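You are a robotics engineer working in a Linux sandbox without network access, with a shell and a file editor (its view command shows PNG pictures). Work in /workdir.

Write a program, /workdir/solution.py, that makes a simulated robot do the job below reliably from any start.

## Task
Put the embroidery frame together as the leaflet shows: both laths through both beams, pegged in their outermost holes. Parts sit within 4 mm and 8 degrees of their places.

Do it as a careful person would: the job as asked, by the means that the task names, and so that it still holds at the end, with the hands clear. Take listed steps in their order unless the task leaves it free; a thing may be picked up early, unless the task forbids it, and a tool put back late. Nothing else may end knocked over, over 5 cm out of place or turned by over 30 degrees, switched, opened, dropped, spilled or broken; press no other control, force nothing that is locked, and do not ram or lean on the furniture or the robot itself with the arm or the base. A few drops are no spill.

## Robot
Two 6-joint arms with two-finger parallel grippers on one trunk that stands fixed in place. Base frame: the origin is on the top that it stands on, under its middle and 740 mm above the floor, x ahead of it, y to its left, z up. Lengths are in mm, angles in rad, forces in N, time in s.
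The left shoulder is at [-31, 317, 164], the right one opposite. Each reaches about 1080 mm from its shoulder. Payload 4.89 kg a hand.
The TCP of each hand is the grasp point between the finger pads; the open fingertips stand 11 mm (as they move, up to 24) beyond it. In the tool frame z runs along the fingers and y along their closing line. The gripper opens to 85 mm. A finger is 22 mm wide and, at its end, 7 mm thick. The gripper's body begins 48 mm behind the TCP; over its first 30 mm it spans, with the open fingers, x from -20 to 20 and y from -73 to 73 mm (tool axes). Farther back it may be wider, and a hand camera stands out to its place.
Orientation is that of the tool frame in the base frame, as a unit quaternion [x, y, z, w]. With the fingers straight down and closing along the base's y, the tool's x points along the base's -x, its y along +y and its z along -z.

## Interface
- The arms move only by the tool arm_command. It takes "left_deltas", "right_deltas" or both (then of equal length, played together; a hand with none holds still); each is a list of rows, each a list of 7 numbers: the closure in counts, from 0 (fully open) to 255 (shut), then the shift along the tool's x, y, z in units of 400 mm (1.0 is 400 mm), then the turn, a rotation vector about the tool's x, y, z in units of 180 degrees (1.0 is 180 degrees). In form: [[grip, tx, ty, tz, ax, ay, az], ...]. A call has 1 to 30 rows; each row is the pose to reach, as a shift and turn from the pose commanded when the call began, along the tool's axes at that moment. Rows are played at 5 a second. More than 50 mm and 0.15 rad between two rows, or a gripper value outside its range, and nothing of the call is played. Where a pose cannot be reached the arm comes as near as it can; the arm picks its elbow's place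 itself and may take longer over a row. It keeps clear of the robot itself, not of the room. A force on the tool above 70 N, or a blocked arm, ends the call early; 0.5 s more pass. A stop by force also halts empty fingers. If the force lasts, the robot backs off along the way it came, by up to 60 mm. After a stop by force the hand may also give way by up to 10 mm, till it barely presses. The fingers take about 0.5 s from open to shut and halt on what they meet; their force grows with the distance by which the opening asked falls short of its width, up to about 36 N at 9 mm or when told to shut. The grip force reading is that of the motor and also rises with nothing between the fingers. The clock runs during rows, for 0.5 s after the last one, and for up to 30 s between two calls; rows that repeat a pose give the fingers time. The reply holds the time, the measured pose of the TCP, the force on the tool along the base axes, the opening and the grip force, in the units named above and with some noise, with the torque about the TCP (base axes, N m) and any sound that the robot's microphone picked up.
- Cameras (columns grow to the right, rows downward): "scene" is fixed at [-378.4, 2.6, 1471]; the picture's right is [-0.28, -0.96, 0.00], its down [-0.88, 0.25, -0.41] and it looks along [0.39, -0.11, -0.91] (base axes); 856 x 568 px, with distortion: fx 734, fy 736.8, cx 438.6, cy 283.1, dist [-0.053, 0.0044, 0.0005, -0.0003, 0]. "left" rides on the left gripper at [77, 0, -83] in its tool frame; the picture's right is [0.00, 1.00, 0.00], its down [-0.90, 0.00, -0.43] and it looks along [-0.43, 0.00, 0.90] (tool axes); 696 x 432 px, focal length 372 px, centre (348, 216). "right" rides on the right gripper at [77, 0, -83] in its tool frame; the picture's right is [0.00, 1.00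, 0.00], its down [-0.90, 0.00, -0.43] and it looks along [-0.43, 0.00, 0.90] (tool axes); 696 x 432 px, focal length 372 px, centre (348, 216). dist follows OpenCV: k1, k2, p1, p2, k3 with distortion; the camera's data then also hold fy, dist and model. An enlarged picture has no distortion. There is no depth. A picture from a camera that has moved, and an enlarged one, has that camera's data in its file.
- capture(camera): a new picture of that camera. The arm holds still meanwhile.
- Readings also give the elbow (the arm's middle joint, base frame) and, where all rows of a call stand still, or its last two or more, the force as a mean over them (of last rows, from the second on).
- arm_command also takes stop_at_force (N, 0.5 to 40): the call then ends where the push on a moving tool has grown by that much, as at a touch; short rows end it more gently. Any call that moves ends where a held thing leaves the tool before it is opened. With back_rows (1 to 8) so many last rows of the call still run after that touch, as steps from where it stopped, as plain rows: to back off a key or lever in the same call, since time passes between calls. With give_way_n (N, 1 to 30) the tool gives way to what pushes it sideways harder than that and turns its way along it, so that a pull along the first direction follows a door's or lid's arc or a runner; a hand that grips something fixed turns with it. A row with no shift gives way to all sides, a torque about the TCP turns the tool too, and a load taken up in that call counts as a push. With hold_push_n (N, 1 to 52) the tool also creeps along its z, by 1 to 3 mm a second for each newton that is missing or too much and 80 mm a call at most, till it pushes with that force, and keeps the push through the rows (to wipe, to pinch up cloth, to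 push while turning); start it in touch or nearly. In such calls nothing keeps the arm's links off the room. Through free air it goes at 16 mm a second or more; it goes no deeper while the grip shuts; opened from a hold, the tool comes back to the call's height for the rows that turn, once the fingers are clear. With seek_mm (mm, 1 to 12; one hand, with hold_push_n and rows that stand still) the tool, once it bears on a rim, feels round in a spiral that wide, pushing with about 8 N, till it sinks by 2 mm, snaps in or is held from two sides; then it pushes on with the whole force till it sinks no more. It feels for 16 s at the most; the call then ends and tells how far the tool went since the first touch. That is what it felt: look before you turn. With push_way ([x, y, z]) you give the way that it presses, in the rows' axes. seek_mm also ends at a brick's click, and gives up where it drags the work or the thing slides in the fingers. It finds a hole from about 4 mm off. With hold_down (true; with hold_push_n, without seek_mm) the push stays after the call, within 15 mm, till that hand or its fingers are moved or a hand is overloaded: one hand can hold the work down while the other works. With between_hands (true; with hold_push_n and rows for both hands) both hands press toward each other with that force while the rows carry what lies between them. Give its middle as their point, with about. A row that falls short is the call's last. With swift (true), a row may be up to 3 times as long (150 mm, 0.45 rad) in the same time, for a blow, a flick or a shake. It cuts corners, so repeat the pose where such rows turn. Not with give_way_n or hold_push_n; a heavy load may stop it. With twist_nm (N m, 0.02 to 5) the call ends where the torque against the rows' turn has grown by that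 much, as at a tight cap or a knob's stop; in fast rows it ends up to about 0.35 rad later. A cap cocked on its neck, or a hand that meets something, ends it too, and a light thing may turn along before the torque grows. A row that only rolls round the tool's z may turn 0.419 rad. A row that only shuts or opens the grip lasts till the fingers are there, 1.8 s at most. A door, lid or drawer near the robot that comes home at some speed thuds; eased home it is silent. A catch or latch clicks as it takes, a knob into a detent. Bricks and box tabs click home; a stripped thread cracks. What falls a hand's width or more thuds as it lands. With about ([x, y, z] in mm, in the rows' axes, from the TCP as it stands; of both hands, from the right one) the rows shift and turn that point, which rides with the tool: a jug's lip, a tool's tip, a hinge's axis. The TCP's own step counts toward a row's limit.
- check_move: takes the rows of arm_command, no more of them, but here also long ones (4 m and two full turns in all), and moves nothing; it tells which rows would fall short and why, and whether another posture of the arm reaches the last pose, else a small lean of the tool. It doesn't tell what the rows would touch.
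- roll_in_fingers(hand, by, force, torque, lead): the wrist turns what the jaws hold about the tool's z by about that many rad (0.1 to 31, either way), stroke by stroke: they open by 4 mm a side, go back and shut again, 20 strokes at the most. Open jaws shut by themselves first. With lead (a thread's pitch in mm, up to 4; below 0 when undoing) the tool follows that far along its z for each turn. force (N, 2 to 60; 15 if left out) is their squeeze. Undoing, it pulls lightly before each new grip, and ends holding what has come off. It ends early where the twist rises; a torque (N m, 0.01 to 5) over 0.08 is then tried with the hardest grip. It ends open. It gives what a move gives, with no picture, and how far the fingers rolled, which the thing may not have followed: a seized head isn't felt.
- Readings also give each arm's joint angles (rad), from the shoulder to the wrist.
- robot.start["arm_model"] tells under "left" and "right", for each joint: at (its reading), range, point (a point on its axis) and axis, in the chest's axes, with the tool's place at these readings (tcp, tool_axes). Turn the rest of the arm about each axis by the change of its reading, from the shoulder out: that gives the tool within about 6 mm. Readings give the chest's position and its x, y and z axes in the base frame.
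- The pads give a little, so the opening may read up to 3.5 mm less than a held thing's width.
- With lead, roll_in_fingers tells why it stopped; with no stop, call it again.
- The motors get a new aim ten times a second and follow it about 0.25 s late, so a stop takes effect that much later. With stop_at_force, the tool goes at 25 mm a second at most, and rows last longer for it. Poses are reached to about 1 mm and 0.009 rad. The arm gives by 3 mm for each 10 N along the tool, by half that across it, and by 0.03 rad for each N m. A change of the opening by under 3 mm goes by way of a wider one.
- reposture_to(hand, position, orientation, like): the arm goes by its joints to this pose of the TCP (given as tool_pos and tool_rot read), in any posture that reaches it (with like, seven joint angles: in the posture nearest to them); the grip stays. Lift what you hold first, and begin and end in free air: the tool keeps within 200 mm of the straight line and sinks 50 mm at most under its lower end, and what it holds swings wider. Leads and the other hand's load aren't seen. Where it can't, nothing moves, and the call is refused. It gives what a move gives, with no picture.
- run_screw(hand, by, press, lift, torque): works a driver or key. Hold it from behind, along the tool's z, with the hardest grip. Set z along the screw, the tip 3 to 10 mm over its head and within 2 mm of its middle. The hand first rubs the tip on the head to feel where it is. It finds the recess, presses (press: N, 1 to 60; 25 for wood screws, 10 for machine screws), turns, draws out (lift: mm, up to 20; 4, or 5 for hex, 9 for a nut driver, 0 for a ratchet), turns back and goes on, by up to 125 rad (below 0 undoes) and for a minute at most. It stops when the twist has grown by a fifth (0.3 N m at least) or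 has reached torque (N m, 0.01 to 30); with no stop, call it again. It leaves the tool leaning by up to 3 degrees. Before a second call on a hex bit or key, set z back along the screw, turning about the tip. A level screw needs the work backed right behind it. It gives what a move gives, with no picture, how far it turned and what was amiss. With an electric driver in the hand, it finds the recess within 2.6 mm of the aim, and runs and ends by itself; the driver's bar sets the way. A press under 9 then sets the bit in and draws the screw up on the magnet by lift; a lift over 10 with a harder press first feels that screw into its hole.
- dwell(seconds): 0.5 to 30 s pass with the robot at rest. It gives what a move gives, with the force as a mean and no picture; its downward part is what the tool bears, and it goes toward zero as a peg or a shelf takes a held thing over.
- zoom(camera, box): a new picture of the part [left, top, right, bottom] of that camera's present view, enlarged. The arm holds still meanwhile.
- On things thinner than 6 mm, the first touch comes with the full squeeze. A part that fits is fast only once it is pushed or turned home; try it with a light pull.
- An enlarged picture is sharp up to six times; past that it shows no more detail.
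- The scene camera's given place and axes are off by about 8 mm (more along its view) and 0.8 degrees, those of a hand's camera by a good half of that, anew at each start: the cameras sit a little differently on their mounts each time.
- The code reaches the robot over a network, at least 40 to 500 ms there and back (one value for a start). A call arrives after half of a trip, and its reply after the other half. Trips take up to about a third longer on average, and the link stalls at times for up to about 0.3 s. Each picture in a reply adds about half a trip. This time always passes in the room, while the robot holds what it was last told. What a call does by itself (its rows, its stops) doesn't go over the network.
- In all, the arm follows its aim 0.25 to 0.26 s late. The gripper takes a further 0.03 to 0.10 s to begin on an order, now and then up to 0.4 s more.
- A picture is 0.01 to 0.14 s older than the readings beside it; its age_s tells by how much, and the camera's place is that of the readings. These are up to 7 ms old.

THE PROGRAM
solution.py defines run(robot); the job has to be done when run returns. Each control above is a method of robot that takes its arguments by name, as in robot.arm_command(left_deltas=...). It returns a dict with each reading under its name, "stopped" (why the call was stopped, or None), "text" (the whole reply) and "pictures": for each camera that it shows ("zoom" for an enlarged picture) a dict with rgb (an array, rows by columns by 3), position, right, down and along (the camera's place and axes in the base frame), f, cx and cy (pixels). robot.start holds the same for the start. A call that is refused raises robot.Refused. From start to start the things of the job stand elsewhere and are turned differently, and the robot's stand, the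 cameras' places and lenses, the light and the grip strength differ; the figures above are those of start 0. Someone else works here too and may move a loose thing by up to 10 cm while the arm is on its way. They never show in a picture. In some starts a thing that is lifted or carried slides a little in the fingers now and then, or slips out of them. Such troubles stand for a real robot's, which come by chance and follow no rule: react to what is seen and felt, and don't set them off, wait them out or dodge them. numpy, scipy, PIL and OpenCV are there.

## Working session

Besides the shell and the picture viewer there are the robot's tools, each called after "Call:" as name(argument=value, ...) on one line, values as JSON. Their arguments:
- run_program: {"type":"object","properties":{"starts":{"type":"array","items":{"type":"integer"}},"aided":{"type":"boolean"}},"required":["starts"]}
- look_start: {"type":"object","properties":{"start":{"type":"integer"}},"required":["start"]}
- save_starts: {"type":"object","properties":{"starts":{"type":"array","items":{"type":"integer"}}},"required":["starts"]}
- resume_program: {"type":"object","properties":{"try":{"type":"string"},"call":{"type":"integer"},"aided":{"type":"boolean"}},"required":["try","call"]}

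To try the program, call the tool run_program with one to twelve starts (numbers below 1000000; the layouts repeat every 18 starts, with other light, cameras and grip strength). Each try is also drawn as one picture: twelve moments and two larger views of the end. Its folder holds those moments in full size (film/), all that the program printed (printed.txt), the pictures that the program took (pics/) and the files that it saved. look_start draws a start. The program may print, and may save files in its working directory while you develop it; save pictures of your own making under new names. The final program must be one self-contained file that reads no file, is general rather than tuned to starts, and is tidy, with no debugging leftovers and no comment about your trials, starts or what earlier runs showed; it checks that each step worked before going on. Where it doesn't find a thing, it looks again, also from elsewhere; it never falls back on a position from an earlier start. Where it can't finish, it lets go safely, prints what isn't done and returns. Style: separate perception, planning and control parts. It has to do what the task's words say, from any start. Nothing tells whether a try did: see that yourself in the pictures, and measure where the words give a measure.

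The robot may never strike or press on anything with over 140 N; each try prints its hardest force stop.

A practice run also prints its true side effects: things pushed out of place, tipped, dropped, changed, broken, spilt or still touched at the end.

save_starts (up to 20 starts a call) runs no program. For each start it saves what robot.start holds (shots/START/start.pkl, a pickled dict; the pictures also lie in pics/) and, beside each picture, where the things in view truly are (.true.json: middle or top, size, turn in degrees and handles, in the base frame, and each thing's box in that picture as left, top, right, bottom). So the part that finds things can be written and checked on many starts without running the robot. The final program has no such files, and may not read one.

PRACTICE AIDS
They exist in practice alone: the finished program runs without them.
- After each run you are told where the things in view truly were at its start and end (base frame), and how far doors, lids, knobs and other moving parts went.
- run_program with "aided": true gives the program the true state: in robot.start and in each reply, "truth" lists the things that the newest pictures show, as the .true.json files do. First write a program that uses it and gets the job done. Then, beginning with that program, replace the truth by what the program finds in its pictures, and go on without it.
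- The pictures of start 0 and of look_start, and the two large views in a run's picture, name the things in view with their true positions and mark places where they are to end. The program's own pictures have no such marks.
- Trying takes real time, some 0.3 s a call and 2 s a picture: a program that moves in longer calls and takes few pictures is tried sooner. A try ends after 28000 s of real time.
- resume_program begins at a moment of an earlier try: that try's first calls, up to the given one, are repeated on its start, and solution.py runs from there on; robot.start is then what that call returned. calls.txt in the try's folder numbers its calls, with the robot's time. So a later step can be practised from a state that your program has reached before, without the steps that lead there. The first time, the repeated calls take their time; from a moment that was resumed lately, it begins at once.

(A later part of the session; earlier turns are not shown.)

Call:
run_program(starts=[0,1,2,3,4,5], aided=true)

```text
start 0: the program ran to its end; ended at 533 s after 329 calls; force stops 0; side effects: none; picture: runs/032_start0/film.png
truly, at the start (base frame, mm): frame beam middle [139.0, 130.0, 13.0], turned -72.0 degrees; frame beam middle [66.0, 288.0, 13.0], turned -81.0 degrees; frame lath middle [108.0, -160.0, 24.0], turned -90.0 degrees; frame lath middle [108.0, -212.0, 24.0], turned -90.0 degrees; brass peg middle [33.0, -270.0, 32.0], turned 90.0 degrees; brass peg middle [83.0, -270.0, 32.0], turned 90.0 degrees; brass peg middle [133.0, -270.0, 32.0], turned 90.0 degrees; brass peg middle [183.0, -270.0, 32.0], turned 90.0 degrees; frame leaflet middle [403.0, -11.0, 133.0], turned -83.0 degrees; yellow t-shirt middle [322.0, -444.0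, 9.0], its own corners (two of the hem, then the upper outer ends) [[388.0, -323.0, 2.0], [381.0, -325.0, 16.0], [459.0, -425.0, 9.0], [468.0, -435.0, 10.0]], the middle of its top edge [226.0, -347.0, 23.0], 32% lying open
truly, at the end (base frame, mm): frame beam middle [134.0, 87.0, 13.0], turned -91.0 degrees; frame beam middle [139.0, 267.0, 13.0], turned -92.0 degrees; frame lath middle [42.0, 179.0, 13.0], turned 178.0 degrees; frame lath middle [232.0, 174.0, 13.0], turned 179.0 degrees; brass peg middle [40.0, 89.0, 24.0], turned -30.0 degrees; brass peg middle [230.0, 84.0, 24.0], turned -42.0 degrees; brass peg middle [44.0, 269.0, 24.0], turned -17.0 degrees; brass peg middle [233.0, 264.0, 24.0], turned -47.0 degrees; frame leaflet middle [418.0, -6.0, 133.0], turned -87.0 degrees; pink scarf middle [345.0, 508.0, 18.0], its own corners [[384.0, 483.0, 1.0], [445.0, 590.0, 1.0], [250.0, 601.0, 1.0], [216.0, 441.0, 1.0]], 37% lying open; lath board middle [108.0, -215.0, 17.0], turned -90.0 degrees
 252.46 44.40 | -0.20 -0.11 0.22] stopped in row 4 (right hand): the force on the tool changed by as much as was asked; the  [-0.3 -0.7  0.3]
#244 403s dragged [-1.   5.   8.5] [0.16 -17.29 -0.20 | 0.22 -0.00 -0.69]
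#248 409s beams (138.80 226.34 1.50d z26.0) (137.23 270.13 -0.55d z26.0) rel [-0.43 43.82] <139 226 13 y-88 t0> <137 270 13 y-91 t0>
#254 417s held (138.45 226.94 1.44d z26.0) (138.80 226.34 1.50d z26.0)
#262 430s beams (135.40 89.40 -0.70d z26.0) (138.86 266.95 -1.54d z26.0) rel [  1.28 177.58] <135 89 13 y-91 t0> <139 267 13 y-92 t0>
#268 439s held (135.44 90.22 -0.66d z26.0) (135.40 89.40 -0.70d z26.0)
#276 448s beams (134.24 86.67 -1.35d z26.0) (138.90 266.51 -1.56d z26.0) rel [  0.43 179.9 ] <134 87 13 y-91 t0> <139 267 13 y-92 t0>
#276 448s MARK 8
#288 465s peg [  82.64 -269.6 ] None [0.06 -0.01 0.01 | 0.13 -0.00 0.13] <33 -270 32 y90 t0> <83 -270 32 y90 t0> <44 269 24 y-17 t0> <233 264 24 y-47 t0>
#289 468s lifted [0.3 0.  0.2] 14.9
#292 475s hole [229.45  83.43] [229.21  84.44] tip [248.02  74.42  41.04] <33 -270 32 y90 t0> <248 74 62 y-42 t1> <44 269 24 y-17 t0> <233 264 24 y-47 t0>
#298 484s STOP right [236.60 80.00 54.60 | -29.66 29.69 -0.30] for [236.76 79.71 50.26 | -30.06 29.71 -0.19] stopped in row 16 (right hand): the force on the tool changed by as much as was asked; the [-0.9 -0.2  0.7]
#298 484s    in [0.48 0.67 2.06] [-0.9 -0.2  0.7]
#301 487s seated [230.65  83.74] [229.45  83.43] <33 -270 32 y90 t0> <230 84 24 y-41 t0> <44 269 24 y-17 t0> <233 264 24 y-47 t0>
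#301 487s MARK 9
#305 496s NOT FOUND a peg [108.00 -250.00 120.00 | 90.00 32.00 0.00]
#314 507s peg [  33.4  -269.88] [  34.05 -269.65] [0.60 -0.04 -0.19 | 0.54 0.15 -0.15] <34 -270 32 y90 t1> <230 84 24 y-41 t0> <44 269 24 y-17 t0> <233 264 24 y-47 t0>
#315 509s lifted [-0.4 -0.8 -0.5] 14.8
#318 517s hole [39.02 88.4 ] [39.26 88.9 ] tip [57.26 77.15 44.71] <57 77 66 y-30 t1> <230 84 24 y-41 t0> <44 269 24 y-17 t0> <233 264 24 y-47 t0>
#324 526s STOP right [46.80 85.20 54.10 | -30.13 30.16 -0.05] for [46.54 84.34 50.45 | -30.03 30.20 -0.14] stopped in row 16 (right hand): the force on the tool changed by as much as was asked; the [ 1.  -0.4  0.6]
#324 526s    in [0.82 0.89 1.8 ] [ 1.  -0.4  0.6]
#327 529s seated [39.89 89.39] [39.02 88.4 ] <40 89 24 y-30 t0> <230 84 24 y-42 t0> <44 269 24 y-17 t0> <233 264 24 y-47 t0>
#327 529s MARK 10
#329 532s beams (134.56 86.65 -1.52d z26.0) (139.10 266.73 -1.55d z26.0) rel [ -0.24 180.14] <134 87 13 y-91 t0> <139 267 13 y-92 t0>

start 1: the program ran to its end; ended at 581 s after 362 calls; force stops 0; side effects: none; picture: runs/032_start1/film.png
truly, at the start (base frame, mm): frame beam middle [82.0, 149.0, 13.0], turned -111.0 degrees; frame beam middle [127.0, 298.0, 13.0], turned -89.0 degrees; frame lath middle [108.0, -160.0, 24.0], turned -90.0 degrees; frame lath middle [108.0, -212.0, 24.0], turned -90.0 degrees; brass peg middle [33.0, -270.0, 32.0], turned 90.0 degrees; brass peg middle [83.0, -270.0, 32.0], turned 90.0 degrees; brass peg middle [133.0, -270.0, 32.0], turned 90.0 degrees; brass peg middle [183.0, -270.0, 32.0], turned 90.0 degrees; frame leaflet middle [410.0, 156.0, 133.0], turned -98.0 degrees; yellow t-shirt middle [322.0, -444.0, 9.0], its own corners (two of the hem, then the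 upper outer ends) [[388.0, -323.0, 2.0], [381.0, -324.0, 16.0], [459.0, -425.0, 9.0], [468.0, -435.0, 10.0]], the middle of its top edge [226.0, -347.0, 23.0], 32% lying open
truly, at the end (base frame, mm): frame beam middle [137.0, 95.0, 13.0], turned -90.0 degrees; frame beam middle [137.0, 275.0, 13.0], turned -90.0 degrees; frame lath middle [42.0, 185.0, 13.0], turned -180.0 degrees; frame lath middle [232.0, 185.0, 13.0], turned -180.0 degrees; brass peg middle [42.0, 95.0, 24.0], turned -30.0 degrees; brass peg middle [232.0, 95.0, 24.0], turned -29.0 degrees; brass peg middle [41.0, 275.0, 24.0], turned 15.0 degrees; brass peg middle [232.0, 275.0, 24.0], turned -45.0 degrees; frame leaflet middle [423.0, 151.0, 133.0], turned -95.0 degrees; pink scarf middle [345.0, 508.0, 18.0], its own corners [[384.0, 483.0, 1.0], [445.0, 590.0, 1.0], [250.0, 601.0, 1.0], [215.0, 441.0, 1.0]], 37% lying open
eld None (137.12 256.60 4.74d z26.0)
#271 442s beams (139.64 206.07 4.53d z26.0) (136.87 275.22 -0.00d z26.0) rel [ 2.7  69.15] <140 206 13 y-85 t0> <137 275 13 y-90 t0>
#278 451s held (139.60 206.42 4.47d z26.0) (139.64 206.07 4.53d z26.0)
#286 463s beams (136.43 94.34 0.11d z26.0) (137.10 275.21 -0.04d z26.0) rel [  1.02 180.86] <136 94 13 y-90 t0> <137 275 13 y-90 t0>
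#292 472s held (136.25 95.28 0.06d z26.0) (136.43 94.34 0.11d z26.0)
#300 482s beams (136.92 95.51 0.03d z26.0) (137.11 275.16 -0.03d z26.0) rel [  0.29 179.64] <137 95 13 y-90 t0> <137 275 13 y-90 t0>
#300 482s MARK 8
#310 497s peg [  83.21 -269.2 ] None [0.49 0.18 -0.49 | -0.08 -0.16 -0.31] <33 -270 32 y90 t0> <84 -270 32 y90 t0> <41 274 24 y15 t0> <232 274 24 y-45 t0>
#311 499s lifted [-0.4  0.   0.4] 14.7
#314 506s hole None [231.92  95.56] tip [252.33  85.66  42.98] <33 -269 32 y90 t0> <252 86 64 y-29 t0> <41 274 24 y15 t0> <232 274 24 y-45 t0>
#320 516s STOP right [238.50 91.40 54.20 | -29.69 29.67 -0.17] for [238.53 91.07 50.49 | -30.03 29.80 0.04] stopped in row 17 (right hand): the force on the tool changed by as much as was asked; the [ 1.1  0.  -0.3]
#320 516s    in [-0.42 -0.    2.17] [ 1.1  0.  -0.3]
#323 519s seated [231.41  95.32] [231.92  95.56] <33 -269 32 y90 t0> <231 96 24 y-29 t0> <41 275 24 y15 t0> <232 275 24 y-45 t0>
#323 519s MARK 9
#327 528s NOT FOUND a peg [108.00 -250.00 120.00 | 90.00 32.00 0.00]
#336 539s peg [  33.06 -269.35] None [0.44 -0.27 -0.59 | -0.18 -0.00 0.05] <33 -270 32 y90 t0> <231 96 24 y-29 t0> <41 275 24 y15 t0> <232 275 24 y-45 t0>
#337 541s lifted [ 0.1 -0.5 -0.7] 14.8
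#340 549s hole [40.92 95.28] [41.92 95.46] tip [60.79 85.32 42.68] <61 85 64 y-29 t0> <231 96 24 y-29 t0> <41 275 24 y15 t0> <232 275 24 y-45 t0>
#346 559s STOP right [46.90 91.80 54.10 | -30.17 30.13 0.07] for [47.53 92.02 51.32 | -30.27 30.00 0.08] stopped in row 17 (right hand): the force on the tool changed by as much as was asked; the [ 0.  -0.1  0.6]
#346 559s    in [-0.95  0.47  2.22] [ 0.  -0.1  0.6]
#349 562s seated [40.76 95.52] [40.92 95.28] <40 96 24 y-30 t0> <231 96 24 y-29 t0> <41 275 24 y15 t0> <232 275 24 y-45 t0>
#349 562s MARK 10
#351 564s beams (135.85 95.83 -0.07d z26.0) (137.03 275.57 0.05d z26.0) rel [  0.97 179.74] <136 96 13 y-90 t0> <137 275 13 y-90 t0>
#356 571s held (136.52 96.30 -0.07d z26.0) (135.85 95.83 -0.07d z26.0)
#362 580s beams (136.74 94.80 -0.01d z26.0) (136.54 274.65 -0.01d z26.0) rel [ -0.24 179.85] <137 95 13 y-90 t0> <137 275 13 y-90 t0>

start 2: the program ran to its end; ended at 452 s after 256 calls; force stops 0; side effects: none; picture: runs/032_start2/film.png
truly, at the start (base frame, mm): frame beam middle [114.0, 121.0, 13.0], turned -80.0 degrees; frame beam middle [145.0, 292.0, 13.0], turned -74.0 degrees; frame lath middle [137.0, -162.0, 24.0], turned -91.0 degrees; frame lath middle [137.0, -214.0, 24.0], turned -91.0 degrees; brass peg middle [61.0, -271.0, 32.0], turned 89.0 degrees; brass peg middle [111.0, -271.0, 32.0], turned 89.0 degrees; brass peg middle [161.0, -272.0, 32.0], turned 89.0 degrees; brass peg middle [211.0, -273.0, 32.0], turned 89.0 degrees; frame leaflet middle [459.0, 84.0, 133.0], turned -85.0 degrees; yellow t-shirt middle [322.0, -444.0, 9.0], its own corners (two of the hem, then the upper outer ends) [[388.0, -323.0, 2.0], [381.0, -324.0, 16.0], [459.0, -425.0, 9.0], [468.0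, -435.0, 10.0]], the middle of its top edge [226.0, -347.0, 23.0], 32% lying open
truly, at the end (base frame, mm): frame beam middle [139.0, 89.0, 13.0], turned -90.0 degrees; frame beam middle [138.0, 269.0, 13.0], turned -90.0 degrees; frame lath middle [43.0, 180.0, 13.0], turned -180.0 degrees; frame lath middle [233.0, 179.0, 13.0], turned -180.0 degrees; brass peg middle [43.0, 90.0, 24.0], turned -15.0 degrees; brass peg middle [43.0, 270.0, 24.0], turned -75.0 degrees; brass peg middle [233.0, 89.0, 24.0], turned -45.0 degrees; brass peg middle [233.0, 270.0, 24.0], turned -135.0 degrees; frame leaflet middle [459.0, 84.0, 133.0], turned -85.0 degrees; pink scarf middle [345.0, 508.0, 18.0], its own corners [[384.0, 483.0, 1.0], [445.0, 590.0, 1.0], [250.0, 601.0, 1.0], [215.0, 441.0, 1.0]], 37% lying open; lath board middle [137.0, -217.0, 17.0], turned -91.0 degrees
ht hand): the force on the tool changed by as much as was asked; the  [-0.3  0.9  1.3]
#179 330s dragged [-0.8  3.2  6. ] [-0.36 -19.75 0.10 | 0.21 -0.00 -0.46]
#183 336s beams (138.34 222.32 -1.67d z26.0) (139.14 268.91 -0.03d z26.0) rel [-0.56 46.59] <138 223 13 y-92 t0> <139 269 13 y-90 t0>
#189 344s held (138.26 222.48 -1.68d z26.0) (138.34 222.32 -1.67d z26.0)
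#195 355s beams (138.42 89.55 0.13d z26.0) (138.92 269.22 -0.03d z26.0) rel [  0.91 179.67] <139 89 13 y-90 t0> <139 269 13 y-90 t0>
#195 355s MARK 8
#204 369s peg [ 160.46 -272.16] None [0.34 0.04 -0.09 | -0.02 0.08 0.09] <61 -271 32 y89 t0> <44 269 24 y-45 t0> <161 -272 32 y89 t0> <234 269 24 y-45 t0>
#205 372s lifted [-0.3 -0.3 -0.3] 14.9
#208 379s hole None [233.42  89.77] tip [251.66  79.45  41.25] <61 -271 32 y89 t0> <44 269 24 y-45 t0> <252 79 63 y-31 t0> <234 269 24 y-45 t0>
#214 389s STOP right [240.20 85.60 54.10 | -29.71 30.39 -0.22] for [240.05 85.27 49.90 | -29.81 30.16 -0.11] stopped in row 16 (right hand): the force on the tool changed by as much as was asked; the [0.4 0.1 0.4]
#214 389s    in [-0.47  0.18  1.75] [0.4 0.1 0.4]
#217 392s seated [232.85  89.65] [233.42  89.77] <61 -271 32 y89 t0> <44 269 24 y-45 t0> <233 90 24 y-31 t0> <234 269 24 y-45 t0>
#217 392s MARK 9
#221 400s NOT FOUND a peg [108.00 -250.00 120.00 | 90.00 32.00 0.00]
#223 402s NOT FOUND a peg [150.00 -200.00 170.00 | 90.00 35.00 0.00]
#230 411s peg [  61.07 -270.57] [  59.83 -270.88] [0.33 -0.35 0.21 | 0.27 0.18 -0.07] <62 -271 32 y89 t0> <44 269 24 y-45 t0> <233 90 24 y-31 t0> <234 269 24 y-45 t0>
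#231 414s lifted [-0.7 -0.8 -0.2] 14.9
#234 421s hole [43.05 89.06] [43.42 89.33] tip [62.04 79.2  41.61] <62 79 63 y-31 t0> <44 269 24 y-45 t0> <233 90 24 y-31 t0> <234 269 24 y-45 t0>
#240 431s STOP right [50.40 85.70 54.50 | -29.87 30.66 0.26] for [50.46 85.34 50.56 | -29.82 30.35 0.07] stopped in row 16 (right hand): the force on the tool changed by as much as was asked; the [-0.3  0.2  0. ]
#240 431s    in [0.11 0.54 1.87] [-0.3  0.2  0. ]
#243 434s seated [43.14 89.9 ] [43.05 89.06] <43 90 24 y-31 t0> <44 269 24 y-45 t0> <233 90 24 y-31 t0> <234 269 24 y-45 t0>
#243 434s MARK 10
#245 436s beams (137.76 89.58 0.16d z26.0) (139.11 269.05 -0.11d z26.0) rel [  1.86 179.46] <138 90 13 y-90 t0> <139 269 13 y-90 t0>
#250 444s held (137.82 90.34 0.35d z26.0) (137.76 89.58 0.16d z26.0)
#256 452s beams (138.72 89.02 -0.21d z26.0) (138.10 269.12 -0.17d z26.0) rel [ -1.29 180.1 ] <139 89 13 y-90 t0> <138 269 13 y-90 t0>

start 3: the program crashed; ended at 88 s after 43 calls; force stops 0; side effects: frame beam b is still touched; picture: runs/032_start3/film.png
truly, at the start (base frame, mm): frame beam middle [96.0, 140.0, 13.0], turned -68.0 degrees; frame beam middle [62.0, 275.0, 13.0], turned -72.0 degrees; frame lath middle [109.0, -160.0, 24.0], turned -91.0 degrees; frame lath middle [108.0, -212.0, 24.0], turned -91.0 degrees; brass peg middle [32.0, -269.0, 32.0], turned 89.0 degrees; brass peg middle [82.0, -269.0, 32.0], turned 89.0 degrees; brass peg middle [132.0, -270.0, 32.0], turned 89.0 degrees; brass peg middle [182.0, -271.0, 32.0], turned 89.0 degrees; frame leaflet middle [429.0, 2.0, 133.0], turned -87.0 degrees; yellow t-shirt middle [322.0, -444.0, 9.0], its own corners (two of the hem, then the upper outer ends) [[388.0, -323.0, 2.0],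 [381.0, -325.0, 16.0], [459.0, -425.0, 9.0], [468.0, -435.0, 10.0]], the middle of its top edge [226.0, -347.0, 23.0], 32% lying open; lath board middle [108.0, -215.0, 17.0], turned -91.0 degrees
truly, at the end (base frame, mm): frame beam middle [100.0, 156.0, 13.0], turned -90.0 degrees; frame beam middle [11.0, 269.0, 13.0], turned -89.0 degrees; frame lath middle [109.0, -160.0, 24.0], turned -91.0 degrees; frame lath middle [108.0, -212.0, 24.0], turned -91.0 degrees; brass peg middle [182.0, -271.0, 32.0], turned 89.0 degrees; pink scarf middle [345.0, 508.0, 18.0], its own corners [[384.0, 483.0, 1.0], [445.0, 590.0, 1.0], [250.0, 601.0, 1.0], [216.0, 441.0, 1.0]], 37% lying open; frame leaflet middle [429.0, 2.0, 133.0], turned -87.0 degrees
#0 0s MARK 0
#16 37s cal 0.23218875280662676 [  1.97  -1.09 -10.04  -0.01  -0.01   0.  ]
#16 37s MARK 1
#18 41s beams (95.10 139.90 21.89d z26.0) (61.23 275.72 18.31d z26.0) rel [ 19.2  138.66] <96 140 13 y-68 t0> <62 275 13 y-72 t0>
#23 50s held (95.02 140.98 21.78d z26.0) (95.10 139.90 21.89d z26.0)
#28 60s beams (99.52 156.72 0.44d z26.0) (61.47 275.66 18.34d z26.0) rel [-37.14 119.23] <100 156 13 y-90 t0> <62 275 13 y-72 t0>
#33 69s held (61.51 276.61 18.14d z26.0) (61.47 275.66 18.34d z26.0)
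#39 80s beams (99.88 156.69 0.44d z26.0) (99.43 227.11 0.85d z26.0) rel [ 0.09 70.42] <100 156 13 y-90 t0> <100 227 13 y-89 t0>
#43 88s STOP right [89.60 227.00 47.00 | 0.80 -0.00 -0.46] for [89.94 226.53 29.90 | 0.89 -0.00 -0.22] stopped in row 3 (right hand): the force on the tool changed by as much as was asked; the  [ 0.  -1.4  2.5]
Traceback (most recent call last):
  File "solution.py", line 1068, in run
    Assembly(robot).work()
    ~~~~~~~~~~~~~~~~~~~~^^
  File "solution.py", line 1063, in work
    step(*arguments)
    ~~~~^^^^^^^^^^^^
  File "solution.py", line 806, in pair_beams
    self.slide_beam(beam, station, goal)
    ~~~~~~~~~~~~~~~^^^^^^^^^^^^^^^^^^^^^
  File "solution.py", line 768, in slide_beam
    hand.lower_to(grip, within=2 if room > 26 else 0.8)
    ~~~~~~~~~~~~~^^^^^^^^^^^^^^^^^^^^^^^^^^^^^^^^^^^^^^
  File "solution.py", line 671, in lower_to
    raise Trouble(f"the {self.name} hand met something on its way down")
<run_path>.Trouble: the right hand met something on its way down

start 4: the program crashed; ended at 449 s after 257 calls; force stops 0; side effects: none; picture: runs/032_start4/film.png
truly, at the start (base frame, mm): frame beam middle [101.0, 155.0, 13.0], turned -89.0 degrees; frame lath middle [106.0, -161.0, 24.0], turned -90.0 degrees; frame lath middle [106.0, -213.0, 24.0], turned -90.0 degrees; brass peg middle [30.0, -271.0, 32.0], turned 90.0 degrees; brass peg middle [80.0, -271.0, 32.0], turned 90.0 degrees; brass peg middle [130.0, -271.0, 32.0], turned 90.0 degrees; brass peg middle [180.0, -271.0, 32.0], turned 90.0 degrees; frame leaflet middle [443.0, 65.0, 133.0], turned -72.0 degrees; yellow t-shirt middle [322.0, -444.0, 9.0], its own corners (two of the hem, then the upper outer ends) [[388.0, -323.0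, 2.0], [381.0, -324.0, 16.0], [459.0, -425.0, 9.0], [468.0, -435.0, 10.0]], the middle of its top edge [226.0, -347.0, 23.0], 32% lying open
truly, at the end (base frame, mm): frame beam middle [138.0, 93.0, 13.0], turned -90.0 degrees; brass peg middle [80.0, -272.0, 32.0], turned 90.0 degrees; yellow t-shirt middle [322.0, -444.0, 9.0], its own corners (two of the hem, then the upper outer ends) [[388.0, -323.0, 2.0], [381.0, -324.0, 16.0], [459.0, -425.0, 9.0], [468.0, -435.0, 10.0]], the middle of its top edge [226.0, -347.0, 23.0], 32% lying open; lath board middle [106.0, -217.0, 17.0], turned -90.0 degrees; frame leaflet middle [443.0, 65.0, 133.0], turned -72.0 degrees
0) rel [ 0.75 33.24] <137 244 13 y-90 t0> <138 277 13 y-90 t0>
#197 352s STOP right [138.50 249.20 49.80 | 0.34 -0.12 -0.23] for [138.19 248.11 46.00 | -0.08 0.11 0.22] stopped in row 6 (right hand): the force on the tool changed by as much as was asked; the  [0.3 0.  0.5]
#198 356s dragged [0.4 3.2 6.4] [2.14 -20.93 -0.10 | 0.10 -0.12 -0.57]
#202 361s beams (138.17 224.10 1.58d z26.0) (135.92 272.30 0.30d z26.0) rel [-0.92 48.24] <138 224 13 y-88 t0> <136 272 13 y-90 t0>
#209 371s held (137.94 224.03 1.61d z26.0) (138.17 224.10 1.58d z26.0)
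#217 384s beams (137.23 92.76 0.37d z26.0) (135.95 272.31 0.28d z26.0) rel [ -0.12 179.56] <137 93 13 y-90 t0> <136 272 13 y-90 t0>
#217 384s MARK 8
#221 392s NOT FOUND a peg [108.00 -250.00 120.00 | 90.00 32.00 0.00]
#232 405s peg [  30.31 -271.6 ] None [0.09 -0.02 0.21 | 0.07 0.23 -0.27] <30 -271 32 y89 t0> <80 -272 32 y90 t0> <41 271 24 y-44 t0> <231 272 24 y-15 t0>
#233 408s lifted [-0.7  0.2  0.3] 15.1
#236 415s hole [232.68  92.65] [232.23  93.37] tip [250.96  84.43  43.11] <251 84 65 y-30 t0> <80 -272 32 y90 t0> <41 271 24 y-44 t0> <231 272 24 y-15 t0>
#242 425s STOP right [239.20 90.20 55.00 | -29.86 30.44 0.20] for [239.17 88.77 50.56 | -30.35 30.23 0.33] stopped in row 16 (right hand): the force on the tool changed by as much as was asked; the [ 0.  -0.3  1. ]
#242 425s    in [-0.75  1.53  2.33] [ 0.  -0.3  1. ]
#245 428s seated [232.47  93.78] [232.68  92.65] <232 94 24 y-30 t0> <80 -272 32 y90 t0> <41 271 24 y-44 t0> <231 273 24 y-15 t0>
#245 428s MARK 9
#249 437s NOT FOUND a peg [108.00 -250.00 120.00 | 90.00 32.00 0.00]
Traceback (most recent call last):
  File "solution.py", line 1068, in run
    Assembly(robot).work()
    ~~~~~~~~~~~~~~~~~~~~^^
  File "solution.py", line 1063, in work
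    step(*arguments)
    ~~~~^^^^^^^^^^^^
  File "solution.py", line 994, in fit_peg
    grasp = self.take_peg()
  File "solution.py", line 983, in take_peg
    hand.take(2 * PEG_RADIUS)
    ~~~~~~~~~^^^^^^^^^^^^^^^^
  File "solution.py", line 678, in take
    self.check_hold(width)
    ~~~~~~~~~~~~~~~^^^^^^^
  File "solution.py", line 682, in check_hold
    raise Trouble(f"the {self.name} fingers are {self.gap:.0f} mm apart, not {width:.0f} mm")
<run_path>.Trouble: the right fingers are 0 mm apart, not 15 mm

start 5: the program crashed; ended at 123 s after 69 calls; force stops 0; side effects: none; picture: runs/032_start5/film.png
truly, at the start (base frame, mm): frame beam middle [94.0, 142.0, 13.0], turned -100.0 degrees; frame beam middle [100.0, 294.0, 13.0], turned -85.0 degrees; frame lath middle [106.0, -155.0, 24.0], turned -92.0 degrees; frame lath middle [104.0, -207.0, 24.0], turned -92.0 degrees; brass peg middle [27.0, -262.0, 32.0], turned 88.0 degrees; brass peg middle [77.0, -264.0, 32.0], turned 88.0 degrees; brass peg middle [127.0, -266.0, 32.0], turned 88.0 degrees; brass peg middle [177.0, -268.0, 32.0], turned 88.0 degrees; frame leaflet middle [416.0, 44.0, 133.0], turned -79.0 degrees; yellow t-shirt middle [322.0, -444.0, 9.0], its own corners (two of the hem, then the upper outer ends) [[388.0, -323.0, 2.0], [381.0, -324.0, 16.0], [459.0, -425.0, 9.0], [468.0, -435.0, 10.0]], the middle of its top edge [226.0, -347.0, 23.0], 32% lying open; lath board middle [104.0, -210.0, 17.0], turned -92.0 degrees
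truly, at the end (base frame, mm): frame beam middle [96.0, 153.0, 13.0], turned -90.0 degrees; frame beam middle [96.0, 185.0, 13.0], turned -90.0 degrees; frame lath middle [106.0, -155.0, 24.0], turned -92.0 degrees; frame lath middle [104.0, -207.0, 24.0], turned -92.0 degrees; brass peg middle [27.0, -262.0, 32.0], turned 88.0 degrees; brass peg middle [77.0, -264.0, 32.0], turned 88.0 degrees; brass peg middle [127.0, -266.0, 32.0], turned 88.0 degrees; brass peg middle [177.0, -268.0, 32.0], turned 88.0 degrees; lath board middle [104.0, -210.0, 17.0], turned -92.0 degrees; frame leaflet middle [416.0, 44.0, 133.0], turned -79.0 degrees; yellow t-shirt middle [322.0, -444.0, 9.0], its own corners (two of the hem, then the upper outer ends) [[388.0, -323.0, 2.0], [381.0, -324.0, 16.0], [459.0, -425.0, 9.0], [468.0, -435.0, 10.0]], the middle of its top edge [226.0, -347.0, 23.0], 32% lying open; pink scarf middle [345.0, 508.0, 18.0], its own corners [[384.0, 483.0, 1.0], [445.0, 590.0, 1.0], [250.0, 601.0, 1.0], [215.0, 441.0, 1.0]], 37% lying open
#0 0s MARK 0
#16 33s cal 0.10722803716032973 [ 0.49  0.58 -3.49 -0.    0.01  0.  ]
#16 33s MARK 1
#18 36s beams (93.76 141.84 -10.25d z26.0) (100.02 293.81 5.21d z26.0) rel [-20.88 150.65] <94 142 13 y-100 t0> <100 294 13 y-85 t0>
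#23 44s held (94.03 142.44 -10.26d z26.0) (93.76 141.84 -10.25d z26.0)
#30 54s beams (99.03 156.99 0.01d z26.0) (99.39 293.98 5.22d z26.0) rel [  0.39 136.99] <100 157 13 y-90 t0> <100 294 13 y-85 t0>
#35 61s held (100.41 294.19 5.33d z26.0) (99.39 293.98 5.22d z26.0)
#40 69s beams (99.54 157.10 -0.17d z26.0) (98.80 226.78 -0.02d z26.0) rel [-0.95 69.67] <100 157 13 y-90 t0> <99 227 13 y-90 t0>
#45 77s held (98.97 226.68 0.01d z26.0) (98.80 226.78 -0.02d z26.0)
#50 83s beams (99.60 156.97 -0.18d z26.0) (99.13 215.26 -0.08d z26.0) rel [-0.66 58.3 ] <100 157 13 y-90 t0> <99 215 13 y-90 t0>
#57 99s beams (99.58 153.16 -0.25d z26.0) (99.04 185.17 -0.30d z26.0) rel [-0.68 32.01] <100 153 13 y-90 t0> <99 185 13 y-90 t0>
#64 110s beams (95.65 153.05 -0.21d z26.0) (95.80 185.06 -0.34d z26.0) rel [ 0.03 32.01] <96 153 13 y-90 t0> <96 185 13 y-90 t0>
#64 110s MARK 2
#69 123s STOP left [76.60 168.90 26.00 | -0.11 0.34 -0.11] for [74.72 169.35 17.73 | -0.43 -0.33 0.11] None [-0.2  0.2 -0.1]
Traceback (most recent call last):
  File "solution.py", line 1068, in run
    Assembly(robot).work()
    ~~~~~~~~~~~~~~~~~~~~^^
  File "solution.py", line 1063, in work
    step(*arguments)
    ~~~~^^^^^^^^^^^^
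  File "solution.py", line 967, in fit_lath
    self.hold_pair(threading)
    ~~~~~~~~~~~~~~^^^^^^^^^^^
  File "solution.py", line 827, in hold_pair
    hand.lower_to(grip, within=1.5)
    ~~~~~~~~~~~~~^^^^^^^^^^^^^^^^^^
  File "solution.py", line 673, in lower_to
    raise Trouble(f"the {self.name} hand did not come down to its place")
<run_path>.Trouble: the left hand did not come down to its place
```

```bash
cd /workdir; ls; cat mk.sh; wc -l src/* dev/*; cat src/a_head.py
```

```text
dev
mk.sh
pics
runs
shots
solution.py
src
start0
summ.py
#!/bin/sh
# development build; ./mk.sh RUN CALL FILE builds a resume script
cd /workdir; cat src/a_head.py src/b_perception.py src/c_planning.py src/d_control.py src/e_job.py dev/dbg.py > solution.py
if [ -n "$1" ]; then echo "STATE=$(grep "^($2," runs/$1/marks.txt | tail -1)" >> solution.py; cat $3 >> solution.py; fi
python -c "import solution"
     65 src/a_head.py
    353 src/b_perception.py
    165 src/c_planning.py
    122 src/d_control.py
    363 src/e_job.py
     32 dev/collect.py
     49 dev/dbg.py
     62 dev/e1.py
     30 dev/e1r.py
     19 dev/e2.py
     85 dev/e3.py
     14 dev/e4.py
     25 dev/lib0.py
   9682 dev/m1.png
    728 dev/map.png
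     24 dev/map.py
     28 dev/meas.py
     11 dev/mont.py
      1 dev/r.py
      1 dev/r3.py
      0 dev/short.py
    659 dev/sol_old.py
     35 dev/t_cal.py
     13 dev/t_perc.py
      7 dev/x.py
  12573 total
"""Puts the embroidery frame together: two beams, two laths, four pegs."""
from dataclasses import dataclass

import cv2
import numpy as np
from scipy import ndimage
from scipy.optimize import least_squares
from scipy.spatial.transform import Rotation

# Sizes of the parts, in mm.
BEAM_LENGTH, BEAM_WIDTH, BEAM_HEIGHT = 260.0, 32.0, 26.0
LABEL_LENGTH, LABEL_WIDTH, LABEL_THICKNESS = 150.0, 22.0, 0.5
SLOT_OFFSET, SLOT_Z = 95.0, 13.0
LATH_LENGTH, LATH_WIDTH, LATH_THICKNESS = 250.0, 20.0, 8.0
LATH_HOLES = np.array([-90.0, -60.0, -30.0, 30.0, 60.0, 90.0])
OUTER_HOLE, HOLE_RADIUS = 90.0, 3.3
PEG_RADIUS, PEG_HEAD, PEG_SHAFT = 7.5, 19.0, 24.0
LATH_TOP_ON_BOARD, PEG_TOP_ON_BOARD = 28.0, 53.0
LATH_TOP_IN_SLOT = 16.6
PEG_TOP_SEATED = BEAM_HEIGHT + PEG_HEAD
UP = np.array([0.0, 0.0, 1.0])


def unit(angle):
    return np.array([np.cos(angle), np.sin(angle)])


def wrap(angle, period=2 * np.pi):
    return (angle + period / 2) % period - period / 2


def at_height(xy, z):
    xy = np.asarray(xy, float)
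    return np.concatenate([xy, np.full(xy.shape[:-1] + (1,), float(z))], -1)


@dataclass
class Bar:
    """Where a beam or a lath lies: its middle, the way of its length and the height of its top."""
    centre: np.ndarray
    angle: float
    top: float = BEAM_HEIGHT

    @property
    def along(self):
        return unit(self.angle)

    @property
    def across(self):
        return unit(self.angle + np.pi / 2)

    def point(self, along, across=0.0):
        return self.centre + np.multiply.outer(along, self.along) + np.multiply.outer(across, self.across)

    def local(self, xy):
        return (np.asarray(xy)[..., :2] - self.centre) @ np.array([self.along, self.across]).T

    def facing(self, angle):
        """The same bar, with the end nearer to that way taken as its front."""
        return Bar(self.centre, angle + wrap(self.angle - angle, np.pi), self.top)

    def shifted(self, along=0.0, across=0.0):
        return Bar(self.point(along, across), self.angle, self.top)
```

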